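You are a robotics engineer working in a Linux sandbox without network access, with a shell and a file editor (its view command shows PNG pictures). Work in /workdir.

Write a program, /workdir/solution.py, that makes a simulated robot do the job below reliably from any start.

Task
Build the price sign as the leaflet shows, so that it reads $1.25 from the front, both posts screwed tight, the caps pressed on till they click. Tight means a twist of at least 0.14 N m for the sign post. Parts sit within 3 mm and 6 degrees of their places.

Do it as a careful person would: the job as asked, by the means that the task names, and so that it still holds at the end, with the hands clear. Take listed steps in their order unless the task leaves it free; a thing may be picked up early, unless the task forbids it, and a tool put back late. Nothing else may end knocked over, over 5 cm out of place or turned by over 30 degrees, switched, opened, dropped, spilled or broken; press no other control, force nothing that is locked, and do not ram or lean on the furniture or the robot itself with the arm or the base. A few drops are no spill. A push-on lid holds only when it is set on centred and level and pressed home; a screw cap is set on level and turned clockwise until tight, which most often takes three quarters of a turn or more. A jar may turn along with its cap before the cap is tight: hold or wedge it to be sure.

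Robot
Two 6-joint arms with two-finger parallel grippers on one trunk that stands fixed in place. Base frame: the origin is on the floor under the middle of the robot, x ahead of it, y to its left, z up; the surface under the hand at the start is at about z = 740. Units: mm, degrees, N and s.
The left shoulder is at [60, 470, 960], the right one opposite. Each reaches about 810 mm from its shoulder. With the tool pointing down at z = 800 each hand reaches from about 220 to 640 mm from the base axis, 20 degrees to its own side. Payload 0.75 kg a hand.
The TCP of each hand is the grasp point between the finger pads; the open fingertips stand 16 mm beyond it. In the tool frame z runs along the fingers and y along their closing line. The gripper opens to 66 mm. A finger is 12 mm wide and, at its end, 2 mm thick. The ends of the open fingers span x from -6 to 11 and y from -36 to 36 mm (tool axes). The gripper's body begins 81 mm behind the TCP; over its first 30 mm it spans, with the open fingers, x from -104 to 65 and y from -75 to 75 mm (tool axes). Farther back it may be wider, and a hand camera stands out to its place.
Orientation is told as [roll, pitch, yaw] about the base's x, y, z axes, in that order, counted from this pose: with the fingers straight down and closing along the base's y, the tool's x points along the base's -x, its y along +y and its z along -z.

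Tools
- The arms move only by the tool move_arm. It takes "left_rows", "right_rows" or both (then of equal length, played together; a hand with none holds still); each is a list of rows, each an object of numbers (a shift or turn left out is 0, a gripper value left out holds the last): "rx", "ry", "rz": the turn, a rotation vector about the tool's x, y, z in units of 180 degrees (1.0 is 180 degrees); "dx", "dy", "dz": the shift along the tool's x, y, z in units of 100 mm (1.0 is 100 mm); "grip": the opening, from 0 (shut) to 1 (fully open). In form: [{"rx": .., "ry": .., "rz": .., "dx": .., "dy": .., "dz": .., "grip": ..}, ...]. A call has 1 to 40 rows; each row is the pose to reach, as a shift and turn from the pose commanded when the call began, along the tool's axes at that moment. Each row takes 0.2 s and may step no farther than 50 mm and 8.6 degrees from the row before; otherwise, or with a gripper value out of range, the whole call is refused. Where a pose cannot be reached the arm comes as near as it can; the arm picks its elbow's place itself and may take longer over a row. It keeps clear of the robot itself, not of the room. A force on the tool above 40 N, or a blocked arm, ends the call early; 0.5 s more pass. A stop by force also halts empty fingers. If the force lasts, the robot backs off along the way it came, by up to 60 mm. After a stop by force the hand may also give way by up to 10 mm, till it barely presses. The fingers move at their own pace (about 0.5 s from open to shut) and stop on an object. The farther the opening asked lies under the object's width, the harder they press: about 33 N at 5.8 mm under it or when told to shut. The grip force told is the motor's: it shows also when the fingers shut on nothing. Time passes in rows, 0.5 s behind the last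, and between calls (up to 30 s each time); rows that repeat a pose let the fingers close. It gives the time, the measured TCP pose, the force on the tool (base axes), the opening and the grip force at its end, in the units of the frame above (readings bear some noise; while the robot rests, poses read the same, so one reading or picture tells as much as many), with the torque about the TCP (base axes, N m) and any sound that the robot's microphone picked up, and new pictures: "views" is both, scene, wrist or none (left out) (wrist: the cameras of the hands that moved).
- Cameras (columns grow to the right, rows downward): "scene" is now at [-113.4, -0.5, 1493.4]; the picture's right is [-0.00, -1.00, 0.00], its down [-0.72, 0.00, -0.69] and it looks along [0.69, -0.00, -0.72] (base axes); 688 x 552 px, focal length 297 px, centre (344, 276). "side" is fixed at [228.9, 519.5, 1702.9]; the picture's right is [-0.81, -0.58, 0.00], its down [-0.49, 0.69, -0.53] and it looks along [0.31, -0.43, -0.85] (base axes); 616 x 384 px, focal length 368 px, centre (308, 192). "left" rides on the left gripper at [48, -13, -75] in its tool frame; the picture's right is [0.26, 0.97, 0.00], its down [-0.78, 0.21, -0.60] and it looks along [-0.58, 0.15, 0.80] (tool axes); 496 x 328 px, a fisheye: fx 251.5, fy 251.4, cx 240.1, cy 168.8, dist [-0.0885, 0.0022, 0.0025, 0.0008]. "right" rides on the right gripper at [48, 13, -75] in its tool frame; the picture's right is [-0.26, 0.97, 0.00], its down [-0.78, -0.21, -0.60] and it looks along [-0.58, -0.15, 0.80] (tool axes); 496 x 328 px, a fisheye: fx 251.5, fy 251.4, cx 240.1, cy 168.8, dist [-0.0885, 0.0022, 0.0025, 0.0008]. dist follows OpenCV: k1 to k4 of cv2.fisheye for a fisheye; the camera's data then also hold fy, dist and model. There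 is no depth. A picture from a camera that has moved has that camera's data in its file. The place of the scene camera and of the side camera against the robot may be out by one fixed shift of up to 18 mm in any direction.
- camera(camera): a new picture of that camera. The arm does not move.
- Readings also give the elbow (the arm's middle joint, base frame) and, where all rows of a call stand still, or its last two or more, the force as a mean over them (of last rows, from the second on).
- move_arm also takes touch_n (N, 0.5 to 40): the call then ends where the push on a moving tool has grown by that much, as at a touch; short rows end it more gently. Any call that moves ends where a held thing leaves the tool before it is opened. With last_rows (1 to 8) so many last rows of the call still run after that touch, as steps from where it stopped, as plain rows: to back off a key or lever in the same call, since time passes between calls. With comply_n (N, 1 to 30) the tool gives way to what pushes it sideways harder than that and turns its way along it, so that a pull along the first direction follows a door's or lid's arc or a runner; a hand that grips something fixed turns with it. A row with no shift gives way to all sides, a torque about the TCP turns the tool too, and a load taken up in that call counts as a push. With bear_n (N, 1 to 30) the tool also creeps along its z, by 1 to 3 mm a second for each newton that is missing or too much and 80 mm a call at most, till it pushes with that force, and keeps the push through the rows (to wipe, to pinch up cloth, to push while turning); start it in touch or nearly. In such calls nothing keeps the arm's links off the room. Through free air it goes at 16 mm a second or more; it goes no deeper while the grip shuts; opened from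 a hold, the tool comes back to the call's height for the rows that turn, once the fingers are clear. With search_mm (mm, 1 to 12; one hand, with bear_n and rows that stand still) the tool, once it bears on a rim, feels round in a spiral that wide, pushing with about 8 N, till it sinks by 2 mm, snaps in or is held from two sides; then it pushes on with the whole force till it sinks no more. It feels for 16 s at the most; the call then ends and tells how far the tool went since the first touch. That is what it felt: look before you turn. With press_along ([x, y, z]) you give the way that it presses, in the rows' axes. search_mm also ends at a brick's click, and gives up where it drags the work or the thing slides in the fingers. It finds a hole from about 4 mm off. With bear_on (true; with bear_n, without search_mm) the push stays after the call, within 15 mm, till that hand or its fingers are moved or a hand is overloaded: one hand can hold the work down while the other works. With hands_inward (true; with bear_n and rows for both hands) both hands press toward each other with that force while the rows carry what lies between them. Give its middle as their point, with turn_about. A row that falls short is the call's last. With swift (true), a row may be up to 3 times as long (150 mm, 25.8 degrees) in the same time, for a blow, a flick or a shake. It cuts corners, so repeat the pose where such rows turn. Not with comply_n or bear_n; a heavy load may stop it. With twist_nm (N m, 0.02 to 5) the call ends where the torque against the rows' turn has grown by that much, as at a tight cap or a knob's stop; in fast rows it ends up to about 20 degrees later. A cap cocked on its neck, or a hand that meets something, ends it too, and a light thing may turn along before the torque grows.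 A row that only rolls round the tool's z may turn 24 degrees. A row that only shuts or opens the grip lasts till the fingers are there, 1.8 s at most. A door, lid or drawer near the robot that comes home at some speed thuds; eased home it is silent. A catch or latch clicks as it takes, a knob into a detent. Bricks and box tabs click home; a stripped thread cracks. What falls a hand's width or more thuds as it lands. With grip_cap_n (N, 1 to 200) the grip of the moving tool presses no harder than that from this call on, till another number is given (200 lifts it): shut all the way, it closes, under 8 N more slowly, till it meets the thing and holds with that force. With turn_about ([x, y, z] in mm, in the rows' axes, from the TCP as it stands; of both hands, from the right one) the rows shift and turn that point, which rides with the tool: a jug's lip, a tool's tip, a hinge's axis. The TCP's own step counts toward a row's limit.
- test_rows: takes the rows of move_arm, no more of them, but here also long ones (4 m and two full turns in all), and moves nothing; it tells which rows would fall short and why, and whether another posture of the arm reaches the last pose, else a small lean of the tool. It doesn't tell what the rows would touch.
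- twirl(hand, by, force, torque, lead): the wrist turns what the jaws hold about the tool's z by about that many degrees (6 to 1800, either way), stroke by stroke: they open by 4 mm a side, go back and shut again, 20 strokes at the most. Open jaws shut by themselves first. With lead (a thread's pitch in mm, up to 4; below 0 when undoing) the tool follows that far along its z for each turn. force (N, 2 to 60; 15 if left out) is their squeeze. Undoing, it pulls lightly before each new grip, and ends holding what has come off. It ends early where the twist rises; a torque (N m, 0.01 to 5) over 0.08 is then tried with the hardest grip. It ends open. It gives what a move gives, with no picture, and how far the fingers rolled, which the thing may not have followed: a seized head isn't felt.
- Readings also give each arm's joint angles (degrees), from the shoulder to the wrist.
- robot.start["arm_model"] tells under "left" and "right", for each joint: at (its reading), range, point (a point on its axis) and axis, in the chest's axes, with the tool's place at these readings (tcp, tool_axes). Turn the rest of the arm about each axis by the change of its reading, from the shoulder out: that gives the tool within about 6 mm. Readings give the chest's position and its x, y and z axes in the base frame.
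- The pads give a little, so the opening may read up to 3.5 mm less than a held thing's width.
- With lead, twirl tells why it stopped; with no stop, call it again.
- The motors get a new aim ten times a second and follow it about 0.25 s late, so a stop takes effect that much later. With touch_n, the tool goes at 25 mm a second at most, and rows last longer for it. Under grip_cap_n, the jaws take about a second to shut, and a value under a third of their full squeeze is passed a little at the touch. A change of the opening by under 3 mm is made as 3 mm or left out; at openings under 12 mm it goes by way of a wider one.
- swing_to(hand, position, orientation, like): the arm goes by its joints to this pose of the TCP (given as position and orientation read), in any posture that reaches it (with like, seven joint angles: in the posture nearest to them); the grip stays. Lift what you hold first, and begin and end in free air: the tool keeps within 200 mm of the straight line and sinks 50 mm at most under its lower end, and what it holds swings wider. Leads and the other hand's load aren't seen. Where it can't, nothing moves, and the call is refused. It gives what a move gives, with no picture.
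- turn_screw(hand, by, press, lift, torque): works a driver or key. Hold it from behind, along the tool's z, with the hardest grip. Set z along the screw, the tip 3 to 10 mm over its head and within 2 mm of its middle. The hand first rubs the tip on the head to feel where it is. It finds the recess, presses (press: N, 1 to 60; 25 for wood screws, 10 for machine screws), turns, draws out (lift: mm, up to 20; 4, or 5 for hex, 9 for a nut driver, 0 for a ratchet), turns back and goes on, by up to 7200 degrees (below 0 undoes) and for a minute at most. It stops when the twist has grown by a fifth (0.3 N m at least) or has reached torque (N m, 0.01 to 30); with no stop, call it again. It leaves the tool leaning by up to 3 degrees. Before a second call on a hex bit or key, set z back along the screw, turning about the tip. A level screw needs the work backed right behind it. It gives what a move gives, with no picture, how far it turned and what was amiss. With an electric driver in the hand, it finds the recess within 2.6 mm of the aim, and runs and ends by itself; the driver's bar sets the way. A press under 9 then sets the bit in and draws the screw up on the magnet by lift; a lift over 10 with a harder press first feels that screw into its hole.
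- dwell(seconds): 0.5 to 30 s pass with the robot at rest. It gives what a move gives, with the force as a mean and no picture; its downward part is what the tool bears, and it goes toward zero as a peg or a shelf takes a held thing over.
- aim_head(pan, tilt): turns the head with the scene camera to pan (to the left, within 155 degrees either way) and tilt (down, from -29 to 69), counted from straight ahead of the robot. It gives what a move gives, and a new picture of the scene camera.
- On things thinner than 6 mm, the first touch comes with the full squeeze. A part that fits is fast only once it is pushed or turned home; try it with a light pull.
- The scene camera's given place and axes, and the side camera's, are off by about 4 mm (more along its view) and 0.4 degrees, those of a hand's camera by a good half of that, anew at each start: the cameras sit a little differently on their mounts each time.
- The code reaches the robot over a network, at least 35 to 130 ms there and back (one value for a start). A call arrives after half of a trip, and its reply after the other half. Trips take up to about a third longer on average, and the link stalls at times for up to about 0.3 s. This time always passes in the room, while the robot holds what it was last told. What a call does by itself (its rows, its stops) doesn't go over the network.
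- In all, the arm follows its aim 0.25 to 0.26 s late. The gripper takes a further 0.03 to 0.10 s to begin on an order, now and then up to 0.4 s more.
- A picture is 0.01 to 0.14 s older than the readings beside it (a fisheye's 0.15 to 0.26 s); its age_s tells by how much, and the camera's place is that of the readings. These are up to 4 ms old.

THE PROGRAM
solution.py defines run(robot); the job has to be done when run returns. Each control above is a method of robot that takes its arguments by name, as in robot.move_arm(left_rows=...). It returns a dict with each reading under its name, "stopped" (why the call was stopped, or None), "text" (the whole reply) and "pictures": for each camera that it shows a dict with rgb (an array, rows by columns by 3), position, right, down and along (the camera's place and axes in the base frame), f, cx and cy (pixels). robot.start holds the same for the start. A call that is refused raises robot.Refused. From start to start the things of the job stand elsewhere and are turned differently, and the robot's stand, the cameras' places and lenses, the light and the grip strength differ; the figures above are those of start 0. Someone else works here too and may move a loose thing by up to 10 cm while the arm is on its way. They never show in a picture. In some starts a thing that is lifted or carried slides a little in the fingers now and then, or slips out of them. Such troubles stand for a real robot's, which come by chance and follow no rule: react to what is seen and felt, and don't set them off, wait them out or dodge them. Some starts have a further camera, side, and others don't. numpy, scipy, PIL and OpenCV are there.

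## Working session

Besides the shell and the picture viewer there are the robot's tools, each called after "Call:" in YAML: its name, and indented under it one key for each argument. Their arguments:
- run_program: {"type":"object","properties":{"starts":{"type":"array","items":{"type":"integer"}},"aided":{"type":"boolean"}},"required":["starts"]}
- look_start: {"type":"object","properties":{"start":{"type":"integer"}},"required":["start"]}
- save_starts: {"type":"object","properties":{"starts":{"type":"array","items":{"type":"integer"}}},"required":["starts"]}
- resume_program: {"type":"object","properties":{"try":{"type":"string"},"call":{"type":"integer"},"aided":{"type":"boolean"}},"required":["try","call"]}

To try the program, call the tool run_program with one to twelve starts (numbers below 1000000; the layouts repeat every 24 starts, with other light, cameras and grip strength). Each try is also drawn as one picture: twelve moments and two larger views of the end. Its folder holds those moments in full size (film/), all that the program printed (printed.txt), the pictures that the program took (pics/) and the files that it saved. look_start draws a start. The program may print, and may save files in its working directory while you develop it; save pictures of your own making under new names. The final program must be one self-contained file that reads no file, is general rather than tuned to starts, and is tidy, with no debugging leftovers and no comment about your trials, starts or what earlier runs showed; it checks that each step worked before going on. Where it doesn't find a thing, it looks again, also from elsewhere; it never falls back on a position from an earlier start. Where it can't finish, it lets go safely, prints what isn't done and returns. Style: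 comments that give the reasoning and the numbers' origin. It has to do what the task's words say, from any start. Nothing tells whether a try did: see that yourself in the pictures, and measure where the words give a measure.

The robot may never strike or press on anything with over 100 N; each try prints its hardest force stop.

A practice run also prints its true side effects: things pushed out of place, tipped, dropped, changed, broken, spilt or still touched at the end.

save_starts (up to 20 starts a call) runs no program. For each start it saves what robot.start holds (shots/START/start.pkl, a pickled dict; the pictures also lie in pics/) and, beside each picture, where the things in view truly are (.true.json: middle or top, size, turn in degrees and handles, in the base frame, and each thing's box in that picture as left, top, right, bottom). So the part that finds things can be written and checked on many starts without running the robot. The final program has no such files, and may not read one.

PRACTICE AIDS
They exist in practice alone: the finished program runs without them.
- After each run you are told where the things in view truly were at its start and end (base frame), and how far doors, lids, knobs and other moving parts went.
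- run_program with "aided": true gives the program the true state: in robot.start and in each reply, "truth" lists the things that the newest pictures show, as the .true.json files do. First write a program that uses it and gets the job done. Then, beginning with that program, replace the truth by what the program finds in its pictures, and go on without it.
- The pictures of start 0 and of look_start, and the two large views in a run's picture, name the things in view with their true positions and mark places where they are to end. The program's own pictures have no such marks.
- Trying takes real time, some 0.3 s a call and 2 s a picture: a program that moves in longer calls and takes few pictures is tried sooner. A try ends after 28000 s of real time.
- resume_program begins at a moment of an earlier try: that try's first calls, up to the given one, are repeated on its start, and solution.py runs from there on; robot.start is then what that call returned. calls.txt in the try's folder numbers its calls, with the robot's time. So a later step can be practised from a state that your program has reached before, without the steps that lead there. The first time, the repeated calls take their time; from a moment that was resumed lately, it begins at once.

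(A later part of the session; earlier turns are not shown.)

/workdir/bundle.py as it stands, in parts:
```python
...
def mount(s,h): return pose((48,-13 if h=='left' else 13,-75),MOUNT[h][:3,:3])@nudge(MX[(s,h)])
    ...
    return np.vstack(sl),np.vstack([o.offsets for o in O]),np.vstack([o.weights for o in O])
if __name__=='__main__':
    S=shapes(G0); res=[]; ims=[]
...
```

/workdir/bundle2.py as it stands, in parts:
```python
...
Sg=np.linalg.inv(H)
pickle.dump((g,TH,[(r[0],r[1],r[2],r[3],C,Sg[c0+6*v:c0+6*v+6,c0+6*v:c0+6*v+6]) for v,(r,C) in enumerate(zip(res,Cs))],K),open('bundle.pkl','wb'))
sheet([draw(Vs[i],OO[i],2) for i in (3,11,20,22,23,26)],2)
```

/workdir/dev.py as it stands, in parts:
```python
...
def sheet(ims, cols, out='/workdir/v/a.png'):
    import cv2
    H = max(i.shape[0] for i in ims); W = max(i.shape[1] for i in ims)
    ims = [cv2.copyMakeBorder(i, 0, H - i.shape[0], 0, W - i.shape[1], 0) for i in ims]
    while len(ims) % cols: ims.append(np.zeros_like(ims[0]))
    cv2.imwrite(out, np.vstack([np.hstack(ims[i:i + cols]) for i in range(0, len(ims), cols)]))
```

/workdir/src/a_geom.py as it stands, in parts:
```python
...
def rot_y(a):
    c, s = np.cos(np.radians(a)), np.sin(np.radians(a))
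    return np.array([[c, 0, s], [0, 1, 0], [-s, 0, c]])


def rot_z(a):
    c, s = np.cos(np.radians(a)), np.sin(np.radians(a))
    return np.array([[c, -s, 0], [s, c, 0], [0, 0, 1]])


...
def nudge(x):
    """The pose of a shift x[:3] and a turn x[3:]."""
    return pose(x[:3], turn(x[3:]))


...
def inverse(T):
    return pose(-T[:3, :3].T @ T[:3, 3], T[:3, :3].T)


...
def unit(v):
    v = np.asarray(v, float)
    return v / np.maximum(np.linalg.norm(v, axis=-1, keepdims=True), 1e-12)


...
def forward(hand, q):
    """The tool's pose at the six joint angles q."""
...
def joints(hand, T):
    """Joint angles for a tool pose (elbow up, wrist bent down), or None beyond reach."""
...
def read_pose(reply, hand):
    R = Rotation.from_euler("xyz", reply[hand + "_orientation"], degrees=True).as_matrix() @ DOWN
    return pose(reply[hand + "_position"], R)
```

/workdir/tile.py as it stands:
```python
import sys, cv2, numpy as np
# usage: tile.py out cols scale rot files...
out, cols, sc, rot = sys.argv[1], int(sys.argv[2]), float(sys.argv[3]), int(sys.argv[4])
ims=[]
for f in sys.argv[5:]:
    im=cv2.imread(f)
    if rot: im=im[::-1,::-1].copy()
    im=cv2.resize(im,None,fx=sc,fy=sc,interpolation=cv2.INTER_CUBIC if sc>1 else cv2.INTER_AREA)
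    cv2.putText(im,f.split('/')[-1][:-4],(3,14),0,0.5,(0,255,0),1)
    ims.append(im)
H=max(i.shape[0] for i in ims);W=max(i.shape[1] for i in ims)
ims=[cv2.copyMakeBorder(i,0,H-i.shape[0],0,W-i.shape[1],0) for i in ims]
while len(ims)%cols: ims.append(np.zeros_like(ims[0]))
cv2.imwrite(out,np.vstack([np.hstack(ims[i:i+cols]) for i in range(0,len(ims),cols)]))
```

View /workdir/start0/pics/000_scene.png

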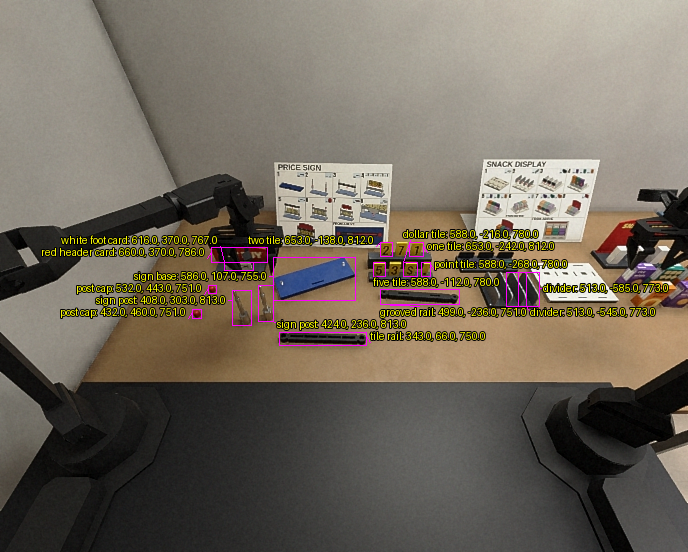

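```bash
cd /workdir && ls -la v/ runs/004_start5/pics runs/004_start5 | head -90; cat shots/0/pics/000_scene.true.json | head -c 2500
```

```text
runs/004_start5:
total 15492
drwxr-xr-x 4 agent agent     4096 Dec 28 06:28 .
drwxr-xr-x 8 agent agent     4096 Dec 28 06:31 ..
-rw-r--r-- 1 agent agent     3038 Jan  1  1970 calls.txt
drwxr-xr-x 2 agent agent     4096 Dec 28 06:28 film
-rw-r--r-- 1 agent agent  1114192 Jan  1  1970 film.png
-rw-r--r-- 1 agent agent 14693859 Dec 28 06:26 log.pkl
drwxr-xr-x 2 agent agent     4096 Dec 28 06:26 pics
-rw-r--r-- 1 agent agent    19172 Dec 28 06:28 printed.txt
-rw-r--r-- 1 agent agent     6569 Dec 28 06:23 solution.py

runs/004_start5/pics:
total 7136
drwxr-xr-x 2 agent agent   4096 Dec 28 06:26 .
drwxr-xr-x 4 agent agent   4096 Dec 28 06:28 ..
-rw-r--r-- 1 agent agent    272 Jan  1  1970 000_left.json
-rw-r--r-- 1 agent agent 203022 Jan  1  1970 000_left.png
-rw-r--r-- 1 agent agent    274 Jan  1  1970 000_right.json
-rw-r--r-- 1 agent agent 206933 Jan  1  1970 000_right.png
-rw-r--r-- 1 agent agent    195 Jan  1  1970 000_scene.json
-rw-r--r-- 1 agent agent 452825 Jan  1  1970 000_scene.png
-rw-r--r-- 1 agent agent    197 Jan  1  1970 000_side.json
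-rw-r--r-- 1 agent agent 349902 Jan  1  1970 000_side.png
-rw-r--r-- 1 agent agent    269 Jan  1  1970 003_left.json
-rw-r--r-- 1 agent agent 194634 Jan  1  1970 003_left.png
-rw-r--r-- 1 agent agent    269 Jan  1  1970 006_left.json
-rw-r--r-- 1 agent agent 187255 Jan  1  1970 006_left.png
-rw-r--r-- 1 agent agent    267 Jan  1  1970 010_left.json
-rw-r--r-- 1 agent agent 186027 Jan  1  1970 010_left.png
-rw-r--r-- 1 agent agent    273 Jan  1  1970 013_left.json
-rw-r--r-- 1 agent agent 181934 Jan  1  1970 013_left.png
-rw-r--r-- 1 agent agent    267 Jan  1  1970 017_left.json
-rw-r--r-- 1 agent agent 184004 Jan  1  1970 017_left.png
-rw-r--r-- 1 agent agent    268 Jan  1  1970 020_left.json
-rw-r--r-- 1 agent agent 202780 Jan  1  1970 020_left.png
-rw-r--r-- 1 agent agent    265 Jan  1  1970 024_left.json
-rw-r--r-- 1 agent agent 189883 Jan  1  1970 024_left.png
-rw-r--r-- 1 agent agent    268 Jan  1  1970 027_left.json
-rw-r--r-- 1 agent agent 194105 Jan  1  1970 027_left.png
-rw-r--r-- 1 agent agent    272 Jan  1  1970 030_left.json
-rw-r--r-- 1 agent agent 191398 Jan  1  1970 030_left.png
-rw-r--r-- 1 agent agent    269 Jan  1  1970 034_left.json
-rw-r--r-- 1 agent agent 193579 Jan  1  1970 034_left.png
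-rw-r--r-- 1 agent agent    268 Jan  1  1970 037_left.json
-rw-r--r-- 1 agent agent 188516 Jan  1  1970 037_left.png
-rw-r--r-- 1 agent agent    272 Jan  1  1970 040_left.json
-rw-r--r-- 1 agent agent 188672 Jan  1  1970 040_left.png
-rw-r--r-- 1 agent agent    273 Jan  1  1970 044_left.json
-rw-r--r-- 1 agent agent 195452 Jan  1  1970 044_left.png
-rw-r--r-- 1 agent agent    271 Jan  1  1970 048_left.json
-rw-r--r-- 1 agent agent 188849 Jan  1  1970 048_left.png
-rw-r--r-- 1 agent agent    272 Jan  1  1970 051_left.json
-rw-r--r-- 1 agent agent 172911 Jan  1  1970 051_left.png
-rw-r--r-- 1 agent agent    272 Jan  1  1970 055_left.json
-rw-r--r-- 1 agent agent 176463 Jan  1  1970 055_left.png
-rw-r--r-- 1 agent agent    270 Jan  1  1970 058_left.json
-rw-r--r-- 1 agent agent 193276 Jan  1  1970 058_left.png
-rw-r--r-- 1 agent agent    272 Jan  1  1970 062_left.json
-rw-r--r-- 1 agent agent 203217 Jan  1  1970 062_left.png
-rw-r--r-- 1 agent agent    270 Jan  1  1970 065_left.json
-rw-r--r-- 1 agent agent 192658 Jan  1  1970 065_left.png
-rw-r--r-- 1 agent agent    274 Jan  1  1970 069_right.json
-rw-r--r-- 1 agent agent 207742 Jan  1  1970 069_right.png
-rw-r--r-- 1 agent agent    273 Jan  1  1970 072_right.json
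-rw-r--r-- 1 agent agent 209364 Jan  1  1970 072_right.png
-rw-r--r-- 1 agent agent    270 Jan  1  1970 076_right.json
-rw-r--r-- 1 agent agent 194212 Jan  1  1970 076_right.png
-rw-r--r-- 1 agent agent    272 Jan  1  1970 079_right.json
-rw-r--r-- 1 agent agent 197445 Jan  1  1970 079_right.png
-rw-r--r-- 1 agent agent    273 Jan  1  1970 083_right.json
-rw-r--r-- 1 agent agent 207146 Jan  1  1970 083_right.png
-rw-r--r-- 1 agent agent    274 Jan  1  1970 086_right.json
-rw-r--r-- 1 agent agent 201022 Jan  1  1970 086_right.png
-rw-r--r-- 1 agent agent    272 Jan  1  1970 089_right.json
-rw-r--r-- 1 agent agent 196076 Jan  1  1970 089_right.png
-rw-r--r-- 1 agent agent    271 Jan  1  1970 093_right.json
-rw-r--r-- 1 agent agent 207666 Jan  1  1970 093_right.png
-rw-r--r-- 1 agent agent    273 Jan  1  1970 096_right.json
-rw-r--r-- 1 agent agent 214275 Jan  1  1970 096_right.png
-rw-r--r-- 1 agent agent    271 Jan  1  1970 100_right.json
-rw-r--r-- 1 agent agent 213625 Jan  1  1970 100_right.png
-rw-r--r-- 1 agent agent    272 Jan  1  1970 103_right.json
-rw-r--r-- 1 agent agent 212131 Jan  1  1970 103_right.png

v/:
total 5480
drwxr-xr-x 2 agent agent    4096 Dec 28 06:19 .
drwxr-xr-x 8 agent agent    4096 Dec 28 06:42 ..
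-rw-r--r-- 1 agent agent 4179041 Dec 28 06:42 a.png
{"time_s": 0.0, "things": [{"name": "sign base", "centre": [586.0, 107.0, 755.0], "size": [264.0, 95.0, 30.0], "yaw": -66.0, "tilt": 0, "foot_top_z": [740.0, 770.0], "box": [273, 257, 355, 300]}, {"name": "tile rail", "centre": [343.0, 66.0, 750.0], "size": [248.0, 24.0, 20.0], "yaw": 88.0, "tilt": 0, "foot_top_z": [740.0, 760.0], "box": [279, 332, 366, 345]}, {"name": "five tile", "centre": [588.0, -112.0, 780.0], "size": [36.0, 6.0, 72.0], "yaw": -90.0, "tilt": 0, "foot_top_z": [744.0, 816.0], "box": [373, 262, 385, 276]}, {"name": "dollar tile", "centre": [588.0, -216.0, 780.0], "size": [36.0, 6.0, 72.0], "yaw": -90.0, "tilt": 0, "foot_top_z": [744.0, 816.0], "box": [403, 262, 417, 276]}, {"name": "point tile", "centre": [588.0, -268.0, 780.0], "size": [20.0, 6.0, 72.0], "yaw": -90.0, "tilt": 0, "foot_top_z": [744.0, 816.0], "box": [421, 262, 430, 276]}, {"name": "two tile", "centre": [653.0, -138.0, 812.0], "size": [36.0, 6.0, 72.0], "yaw": -90.0, "tilt": 0, "foot_top_z": [776.0, 848.0], "box": [380, 242, 392, 256]}, {"name": "one tile", "centre": [653.0, -242.0, 812.0], "size": [36.0, 6.0, 72.0], "yaw": -90.0, "tilt": 0, "foot_top_z": [776.0, 848.0], "box": [409, 242, 423, 256]}, {"name": "grooved rail", "centre": [499.0, -236.0, 751.0], "size": [248.0, 24.0, 22.0], "yaw": -95.0, "tilt": 0, "foot_top_z": [740.0, 762.0], "box": [380, 289, 459, 304]}, {"name": "red header card", "centre": [660.0, 370.0, 786.0], "size": [190.0, 4.0, 81.0], "yaw": -90.0, "tilt": 0, "foot_top_z": [745.0, 826.0], "box": [211, 247, 267, 262]}, {"name": "white foot card", "centre": [616.0, 370.0, 767.0], "size": [90.0, 4.0, 45.0], "yaw": -90.0, "tilt": 0, "foot_top_z": [745.0, 790.0], "box": [224, 262, 253, 270]}, {"name": "sign post", "centre":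 [408.0, 303.0, 813.0], "size": [26.0, 26.0, 146.0], "yaw": 87.0, "tilt": 0, "foot_top_z": [740.0, 886.0], "box": [232, 290, 251, 325]}, {"name": "sign post", "centre": [424.0, 236.0, 813.0], "size": [26.0, 26.0, 146.0], "yaw": 82.0, "tilt": 0, "foot_top_z": [740.0, 886.0], "box": [258, 285, 273, 321]}, {"name": "post cap", "centre": [432.0, 460.0, 751.0], "size": [20.0, 20.0, 22.0], "yaw": 56.0, "tilt": 0, "foot_top_z": [740.0, 762.0], "box": [192, 309, 201, 318]}, {"name": "post cap", "centre": [532.0, 443.0, 751.0], "size": [20.0, 20.0, 22.0], "yaw": -45.0, "tilt": 0, "foot_top_z": [740.0, 762.0], "box": [208, 285, 216, 293]}, {"name": "divider", "centre": [513.0, -585.0, 773.0], "size": [112.0, 4.0, 58.0], "yaw": 0.0, "tilt": 0, "f
```

```bash
cd /workdir && cat > t4.py <<'EOF'
from bundle import *
g,TH,res,K=pickle.load(open('bundle.pkl','rb'))
def chain(hand,q):
    s=ROLL_SIGN[hand]; pts=[];ax=[]
    R=rot_z(s*q[0]); p=SHOULDER[hand]; pts+=[p]; ax+=[s*UP]
    pts+=[p]; ax+=[R[:,1]]; R=R@rot_y(q[1]); p=p+R@UPPER_ARM
    pts+=[p]; ax+=[R[:,1]]; R=R@rot_y(q[2]); p=p+R[:,2]*FOREARM
    pts+=[p]; ax+=[s*R[:,2]]; R=R@rot_z(s*q[3])
    pts+=[p]; ax+=[R[:,1]]; R=R@rot_y(q[4])
    pts+=[p]; ax+=[s*R[:,2]]
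    return np.array(pts),np.array(ax)
def jac(hand,q):
    T=forward(hand,q); pts,ax=chain(hand,q); R=T[:3,:3]
    return np.vstack([R.T@np.radians(np.cross(ax,T[:3,3]-pts)).T,R.T@ax.T])
def torque(hand,q):
    T=forward(hand,q); pts,ax=chain(hand,q)
    m=[(0.8,(pts[1]+pts[2])/2,2),(0.7,(pts[2]+pts[3])/2,4),(0.9,pts[4]+T[:3,2]*90,6)]
    t=np.zeros(6)
    for mass,c,n in m: t[:n]+=np.sum(np.cross((c-pts[:n])/1000,[0,0,-9.81*mass])*ax[:n],1)
    return t
D={}
for s,h,L,pic,C,Sg in res:
    T=read_pose(L,h); M=mount(s,h); q=joints(h,T); Tt=C@inverse(M)
    A=np.array([gap(Tt,C@nudge(e*1e-2)@inverse(M))*100 for e in np.eye(6)]).T
    D.setdefault((s,h),[]).append((q,T,gap(T,Tt),A@Sg@A.T))
print({k:len(v) for k,v in D.items()})
def feats(h,q,T):
    J=jac(h,q); R=T[:3,:3]; F={}
    F['dq']=J
    F['tool_t']=np.eye(6)[:,:3]; F['tool_r']=np.eye(6)[:,3:]
    F['base_t']=np.vstack([R.T,np.zeros((3,3))])
    F['base_r']=np.vstack([R.T@np.radians(np.cross(np.eye(3),T[:3,3]-SHOULDER[h])).T,R.T])
    F['sag']=J*torque(h,q)
    F['gain']=J*np.radians(q-np.array([30,20,80,0,60,0]))
    F['sin']=np.c_[J*np.sin(np.radians(q)),J*np.cos(np.radians(q))]
    F['sin2']=np.c_[J*np.sin(np.radians(2*q)),J*np.cos(np.radians(2*q))]
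    pts,ax=chain(h,q)
    F['link']=np.vstack([R.T@np.array([unit(pts[2]-pts[1]),unit(pts[3]-pts[2])]).T,np.zeros((3,2))])
    return F,J
names=['dq','tool_t','tool_r','base_t','base_r','sag','gain','sin','sin2','link']
FE={k:[feats(k[1],q,T) for q,T,e,S in v] for k,v in D.items()}
from scipy.linalg import block_diag
from scipy.optimize import minimize
def nll(x,ret=False):
    x=np.exp(x); tot=0; out={}
    for k,v in D.items():
        y=np.concatenate([e for q,T,e,S in v]); Fs=FE[k]
        B=np.vstack([np.hstack([F[n]*x[i] for i,n in enumerate(names)]) for F,J in Fs])
        N=block_diag(*[S*4+(J*x[len(names):len(names)+6]**2)@J.T+np.diag(np.repeat(x[-2:],3)**2) for (q,T,e,S),(F,J) in zip(v,Fs)])
        Kk=B@B.T+N; Lc=np.linalg.cholesky(Kk); z=np.linalg.solve(Lc,y); tot+=0.5*z@z+np.log(np.diag(Lc)).sum()
        if ret:
            w=B.T@np.linalg.solve(Kk,y); out[k]=(w*np.concatenate([np.full(Fs[0][0][n].shape[1],x[i]) for i,n in enumerate(names)]),(y-B@w).reshape(-1,6))
    return out if ret else tot
x0=np.log([1,1,.5,1,.3,.2,.3,.3,.1,1]+[.1]*6+[.2,.05])
r=minimize(nll,x0,method='L-BFGS-B',bounds=[(-6,3)]*len(x0)); print(r.fun,dict(zip(names+['n1','n2','n3','n4','n5','n6','nt','nr'],np.exp(r.x).round(3))))
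out=nll(r.x,True)
for k,(w,e) in out.items(): print(k,'dq',w[:6],'tool',w[6:12],'base',w[12:18],'sag',w[18:24],'\n    res',e.std(0))
EOF
python t4.py
```

```text
{(5, 'left'): 15, (5, 'right'): 11, (9, 'left'): 13, (9, 'right'): 13, (13, 'left'): 13, (13, 'right'): 1, (23, 'left'): 13, (23, 'right'): 1, (17, 'left'): 1}
26.838540447939845 {'dq': np.float64(1.026), 'tool_t': np.float64(0.451), 'tool_r': np.float64(0.195), 'base_t': np.float64(3.936), 'base_r': np.float64(0.15), 'sag': np.float64(0.002), 'gain': np.float64(0.003), 'sin': np.float64(0.187), 'sin2': np.float64(0.002), 'link': np.float64(0.507), 'n1': np.float64(0.002), 'n2': np.float64(0.002), 'n3': np.float64(0.002), 'n4': np.float64(0.203), 'n5': np.float64(0.058), 'n6': np.float64(0.246), 'nt': np.float64(0.002), 'nr': np.float64(0.002)}
(5, 'left') dq [-0.54  0.21 -0.77  1.44  0.21 -1.02] tool [-0.2   0.11 -0.21  0.09  0.    0.04] base [-4.17  2.55  0.9  -0.05  0.1   0.01] sag [0. 0. 0. 0. 0. 0.] 
    res [0.43 0.36 0.36 0.1  0.09 0.07]
(5, 'right') dq [-0.58  0.11  0.23  1.98  0.03  1.07] tool [-0.35 -0.04 -0.46 -0.13 -0.02  0.04] base [ 1.4  -2.02  2.99  0.06 -0.   -0.01] sag [ 0.  0.  0.  0.  0. -0.] 
    res [0.28 0.26 0.45 0.17 0.1  0.08]
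(9, 'left') dq [-0.05  0.83 -1.04 -0.7  -1.13 -0.14] tool [ 0.03 -0.06 -0.29 -0.29 -0.27  0.01] base [-9.22  2.56  3.26  0.02  0.08  0.  ] sag [ 0.  0. -0.  0.  0.  0.] 
    res [0.89 0.78 0.74 0.21 0.15 0.31]
(9, 'right') dq [-0.22 -0.16 -0.04  1.1  -0.32 -1.3 ] tool [-0.3   0.18 -0.18  0.01  0.26 -0.05] base [-0.4  -2.37  2.38 -0.08  0.08 -0.  ] sag [ 0. -0.  0.  0.  0.  0.] 
    res [0.89 0.76 0.87 0.29 0.24 0.31]
(13, 'left') dq [ 0.34  0.65 -0.85 -0.9   2.58 -3.64] tool [ 0.09  0.04 -0.02 -0.02  0.03  0.13] base [ 7.41  3.05  4.08 -0.01  0.08 -0.01] sag [ 0. -0. -0.  0.  0.  0.] 
    res [0.72 0.79 0.77 0.25 0.23 0.36]
(13, 'right') dq [-0.08 -0.2   0.07  0.33  0.63 -1.07] tool [ 0.01 -0.02 -0.02 -0.04  0.   -0.04] base [ 1.45 -1.53  0.84  0.02  0.01 -0.  ] sag [ 0. -0.  0. -0.  0. -0.] 
    res [0. 0. 0. 0. 0. 0.]
(23, 'left') dq [-0.05  0.26 -0.51  0.07 -0.56  0.15] tool [-0.48  0.3  -0.13  0.05 -0.2  -0.01] base [-3.52  0.91  1.68 -0.08  0.17  0.  ] sag [ 0. -0. -0.  0.  0.  0.] 
    res [1.05 0.75 0.77 0.21 0.13 0.22]
(23, 'right') dq [ 0.59 -0.15 -0.34 -1.72 -0.18  0.04] tool [ 0.02  0.02 -0.    0.01 -0.08  0.  ] base [-0.96  1.67  0.26 -0.02 -0.04  0.01] sag [ 0. -0. -0. -0. -0.  0.] 
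    res [0. 0. 0. 0. 0. 0.]
(17, 'left') dq [-0.11  0.04  0.19 -0.69  1.47 -0.69] tool [-0.03 -0.04 -0.04 -0.08  0.02  0.02] base [ 3.19 -1.59  3.3   0.01 -0.01  0.  ] sag [0. 0. 0. 0. 0. 0.] 
    res [0. 0. 0. 0. 0. 0.]
```

```bash
cd /workdir && cat > lay.py <<'EOF'
from dev import *; import cv2
def things(s):
    T={}
    for f in glob.glob(f'/workdir/shots/{s}/pics/*.true.json'):
        for t in json.load(open(f))['things']: T[(t['name'],tuple(t['centre']))]=t
    return list(T.values())
if __name__=='__main__':
  ims=[]; k=0.3
  for s in range(24):
    im=np.full((190,350,3),255,np.uint8); P=lambda x,y:(int((600-y)*k),int((780-x)*k))
    for y in (470,-470): cv2.circle(im,P(60,y),int(585*k),(200,200,200),1)
    def rect(x,y,a,b,yaw,c,th=-1):
        u=np.array([np.cos(np.radians(yaw)),np.sin(np.radians(yaw))]); v=np.array([-u[1],u[0]])
        pts=np.array([P(*(np.array([x,y])+i*u*a/2+j*v*b/2)) for i,j in((1,1),(1,-1),(-1,-1),(-1,1))])
        cv2.fillPoly(im,[pts],c) if th<0 else cv2.polylines(im,[pts],True,c,1); cv2.polylines(im,[pts],True,c,1); return v
    rect(335,90,264,95,-90,(0,200,0),1)
    for t in things(s):
        n=t['name']; c={'sign base':(220,120,40),'tile rail':(0,0,0),'grooved rail':(90,90,90),'sign post':(160,0,160),'post cap':(0,0,255)}.get(n,(0,190,220) if 'tile' in n else (120,120,255) if 'card' in n else (190,190,190))
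        x,y=t['centre'][:2]; v=rect(x,y,*t['size'][:2],t['yaw'],c)
        if n=='sign base': cv2.circle(im,P(*(np.array([x,y])-32*v)),3,(255,255,255),-1)
    cv2.putText(im,str(s),(3,14),0,0.5,(0,0,0)); cv2.rectangle(im,(0,0),(349,189),(0,0,0)); ims.append(im)
  sheet(ims,4)
EOF
python lay.py
```

```text
(no output)
```

View /workdir/v/a.png

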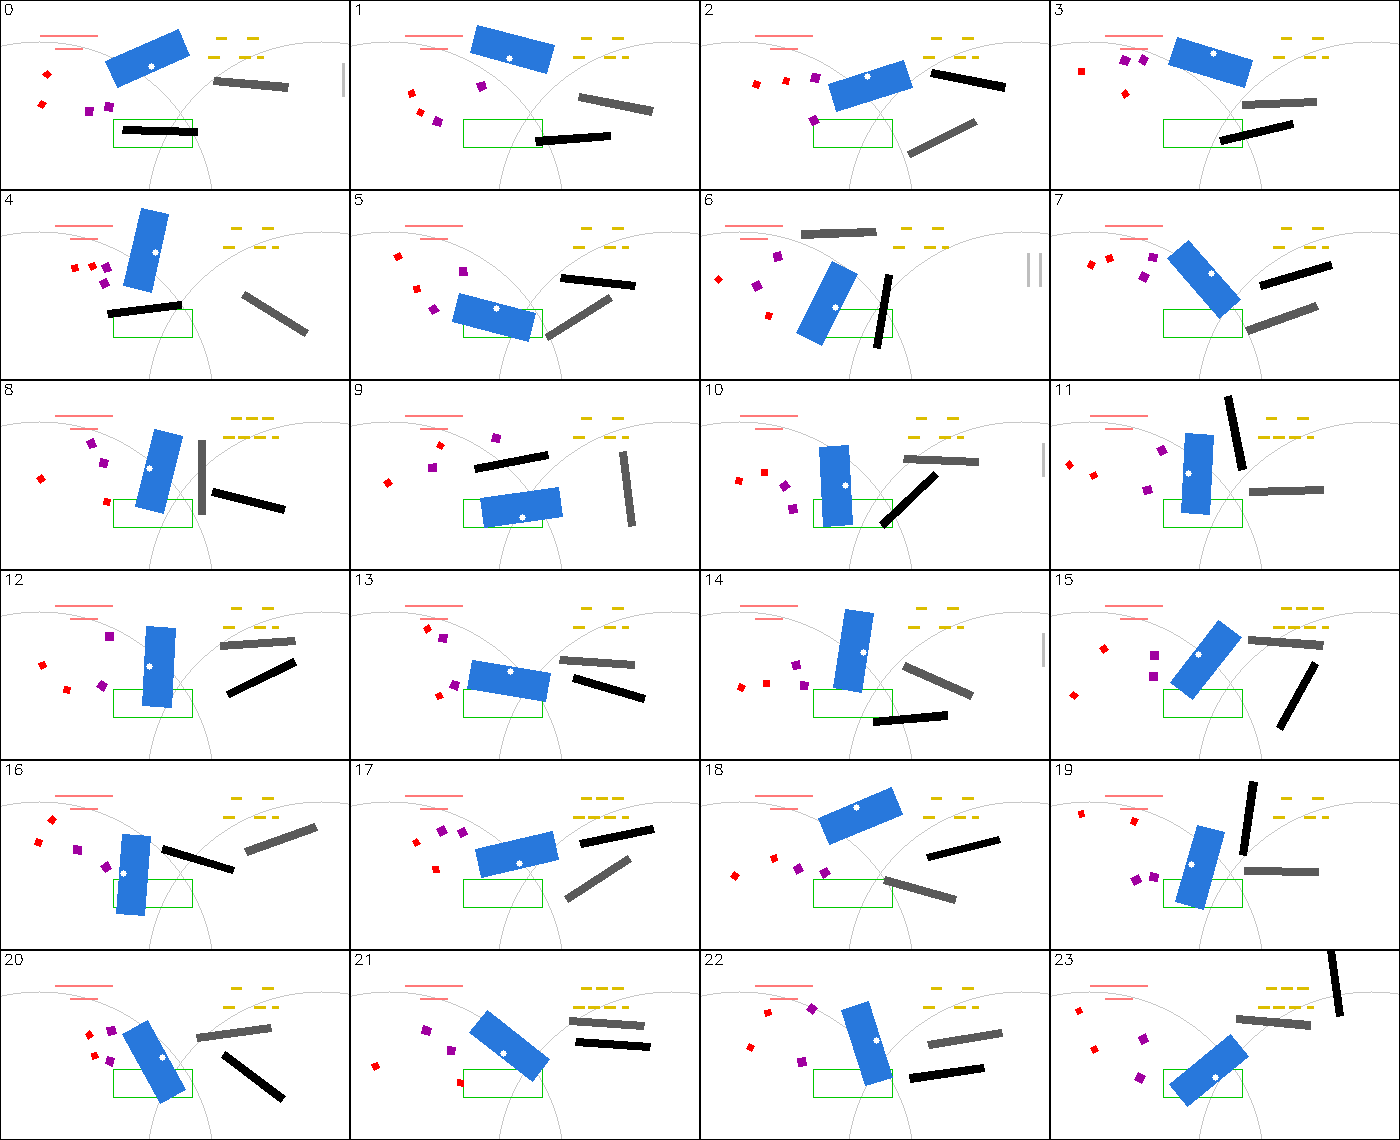

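```bash
cd /workdir && python tile.py v/a.png 2 1.5 1 runs/004_start5/pics/058_left.png runs/004_start5/pics/062_left.png runs/004_start5/pics/051_left.png runs/004_start5/pics/065_left.png
```

```text
(no output)
```

View /workdir/v/a.png

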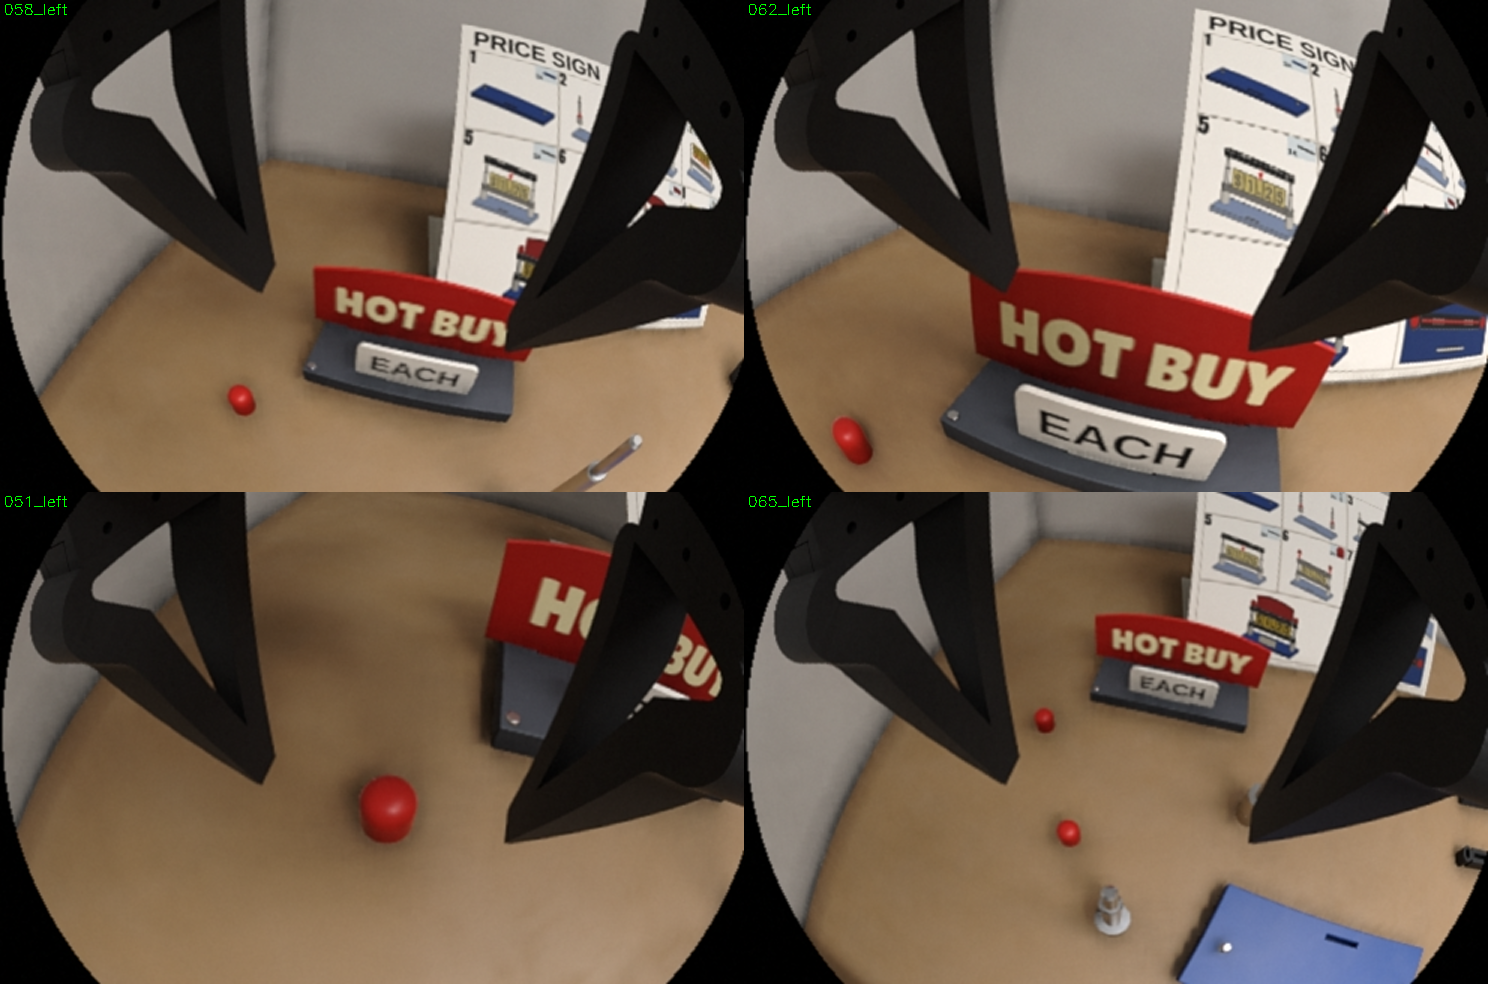

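```bash
cd /workdir
python - <<'EOF'
from dev import *
d=pickle.load(open('shots/0/start.pkl','rb'))
print([j['range'] for j in d['arm_model']['left']['joints']] if 'joints' in d['arm_model']['left'] else d['arm_model']['left'])
print(d.keys()); print({k:v for k,v in d['pictures']['left'].items() if k!='rgb'})
for s in range(24):
    d=pickle.load(open(f'shots/{s}/start.pkl','rb')); print(s,d['chest position'],d['left_position'],d['right_position'],d['head pan, tilt'],end=' | ' if s%2==0 else '\n')
EOF
sed -n 1,40p solution.py | head -5; python tile.py v/a.png 3 0.75 0 runs/005_start{9,13,23}/pics/004_scene.png; ls runs/005_start9/pics | head -20
```

```text
{'at': [40.94, 8.78, 0.0, 86.93, 0.0, 85.19, 40.77], 'range': [[-175.0, 175.0], [-104.0, 70.0], [0.0, 0.0], [2.0, 178.0], [-175.0, 175.0], [-105.0, 126.0], [-175.0, 175.0]], 'point': [[60.0, 470.0, -48.1], [60.0, 470.0, 0.0], [60.0, 470.0, 0.0], [139.1, 401.4, 287.4], [289.4, 271.0, 267.5], [364.6, 205.8, 257.6], [363.3, 206.9, 152.8]], 'axis': [[0.0, 0.0, -1.0], [0.6552, 0.7554, 0.0], [0.0, 0.0, 0.0], [0.6552, 0.7554, 0.0], [-0.7517, 0.652, 0.0994], [0.6552, 0.7554, 0.0], [0.0118, -0.0102, 0.9999]], 'slides': [False, False, False, False, False, False, False], 'tcp': [362.3, 207.9, 57.8], 'tool_axes': [[-0.9999, 0.0022, 0.011], [0.0023, 0.9999, 0.0102], [-0.011, 0.0102, -0.9999]]}
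dict_keys(['stopped', 'text', 'clock', 'left_position', 'left_orientation', 'left_contact_force', 'left_torque', 'left_grip_width', 'left_grasp_force', 'left_joint angles', 'left_elbow', 'right_position', 'right_orientation', 'right_contact_force', 'right_torque', 'right_grip_width', 'right_grasp_force', 'right_joint angles', 'right_elbow', 'chest position', 'chest axes', 'head pan, tilt', 'pictures', 'arm_model'])
{'position': array([ 315.6,  193.7, 1093.2]), 'right': array([-0.25,  0.97,  0.01]), 'down': array([0.78, 0.2 , 0.59]), 'along': array([ 0.57,  0.16, -0.81]), 'f': 251.5, 'cx': 240.1, 'cy': 168.8, 'fy': 251.4, 'dist': array([-0.09,  0.  ,  0.  ,  0.  ]), 'model': 'fisheye', 'age_s': 0.19}
0 [0.2, -0.0, 960.2] [362.3, 207.9, 1017.8] [362.7, -669.2, 1035.6] [-0.3, 46.3] | 1 [0.0, 0.1, 959.8] [356.5, 217.6, 1058.3] [342.5, -698.2, 1050.1] [1.9, 50.4]
2 [0.2, 0.2, 959.7] [330.1, 126.1, 1043.4] [335.8, -706.3, 1063.2] [-6.3, 42.8] | 3 [0.1, -0.0, 959.9] [358.2, 213.7, 1005.0] [420.0, -762.4, 985.4] [-5.3, 59.6]
4 [-0.1, -0.2, 959.9] [356.2, 217.6, 1034.1] [343.9, -695.3, 1032.9] [-4.2, 43.9] | 5 [0.1, 0.1, 959.8] [368.1, 197.8, 990.9] [352.5, -681.2, 973.0] [1.8, 49.4]
6 [0.0, -0.0, 960.1] [348.4, 230.7, 1011.5] [378.1, -642.5, 996.6] [19.0, 56.5] | 7 [-0.1, 0.2, 960.0] [361.9, 208.0, 1045.6] [347.6, -689.3, 988.4] [0.1, 43.1]
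8 [0.1, -0.0, 960.0] [327.3, 130.3, 998.5] [325.3, -135.2, 1037.9] [14.3, 50.0] | 9 [-0.1, 0.1, 960.2] [445.0, 266.3, 985.3] [333.8, -706.1, 991.1] [8.6, 57.0]
10 [0.1, -0.1, 959.9] [446.5, 331.5, 991.9] [364.7, -663.9, 964.8] [11.2, 53.7] | 11 [-0.1, -0.2, 960.1] [354.8, 220.8, 1042.7] [284.9, -45.3, 1077.2] [11.7, 43.5]
12 [-0.0, 0.0, 960.0] [358.7, 212.9, 1048.1] [345.8, -693.1, 1023.0] [-1.8, 42.9] | 13 [0.1, -0.1, 959.9] [315.4, 159.6, 1044.1] [420.3, -763.8, 1000.7] [-6.9, 44.0]
14 [0.2, 0.1, 959.9] [336.5, 247.4, 1046.1] [357.0, -677.2, 1009.7] [8.9, 43.0] | 15 [-0.0, -0.1, 960.0] [315.8, 159.0, 1030.0] [338.7, -97.7, 1035.2] [13.5, 46.4]
16 [0.0, -0.1, 959.9] [309.4, 171.5, 1082.2] [280.2, -69.8, 1077.0] [9.6, 50.9] | 17 [0.0, 0.1, 959.9] [386.1, 156.1, 973.8] [323.1, -142.1, 1064.0] [0.4, 46.9]
18 [-0.1, 0.2, 960.1] [310.5, 168.7, 1051.9] [420.0, -762.4, 984.8] [2.5, 44.3] | 19 [-0.1, -0.0, 960.0] [370.4, 192.2, 992.9] [344.2, -693.1, 985.3] [3.7, 53.5]
20 [0.2, 0.1, 960.1] [264.3, 117.9, 1072.4] [341.0, -697.1, 972.0] [1.4, 59.9] | 21 [-0.1, 0.0, 960.0] [308.4, 173.0, 1069.3] [339.4, -94.9, 1021.8] [4.0, 49.3]
22 [0.1, -0.0, 959.9] [393.2, 206.4, 1011.4] [419.0, -764.2, 1003.6] [5.2, 40.9] | 23 [-0.1, 0.1, 960.1] [451.3, 298.3, 988.8] [347.1, -61.2, 1015.0] [13.4, 50.1]
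import numpy as np, cv2, json, pickle, time
from scipy.spatial.transform import Rotation as Rot
R0 = np.diag([-1.0, 1.0, -1.0])
def rpy2R(o): return Rot.from_euler('xyz', o, degrees=True).as_matrix() @ R0
def R2rpy(R): return Rot.from_matrix(R @ R0.T).as_euler('xyz', degrees=True)
000_left.json
000_left.png
000_right.json
000_right.png
000_scene.json
000_scene.png
000_side.json
000_side.png
003_scene.json
003_scene.png
004_scene.json
004_scene.png
005_left.json
005_left.png
006_left.json
006_left.png
007_left.json
007_left.png
011_left.json
011_left.png
```

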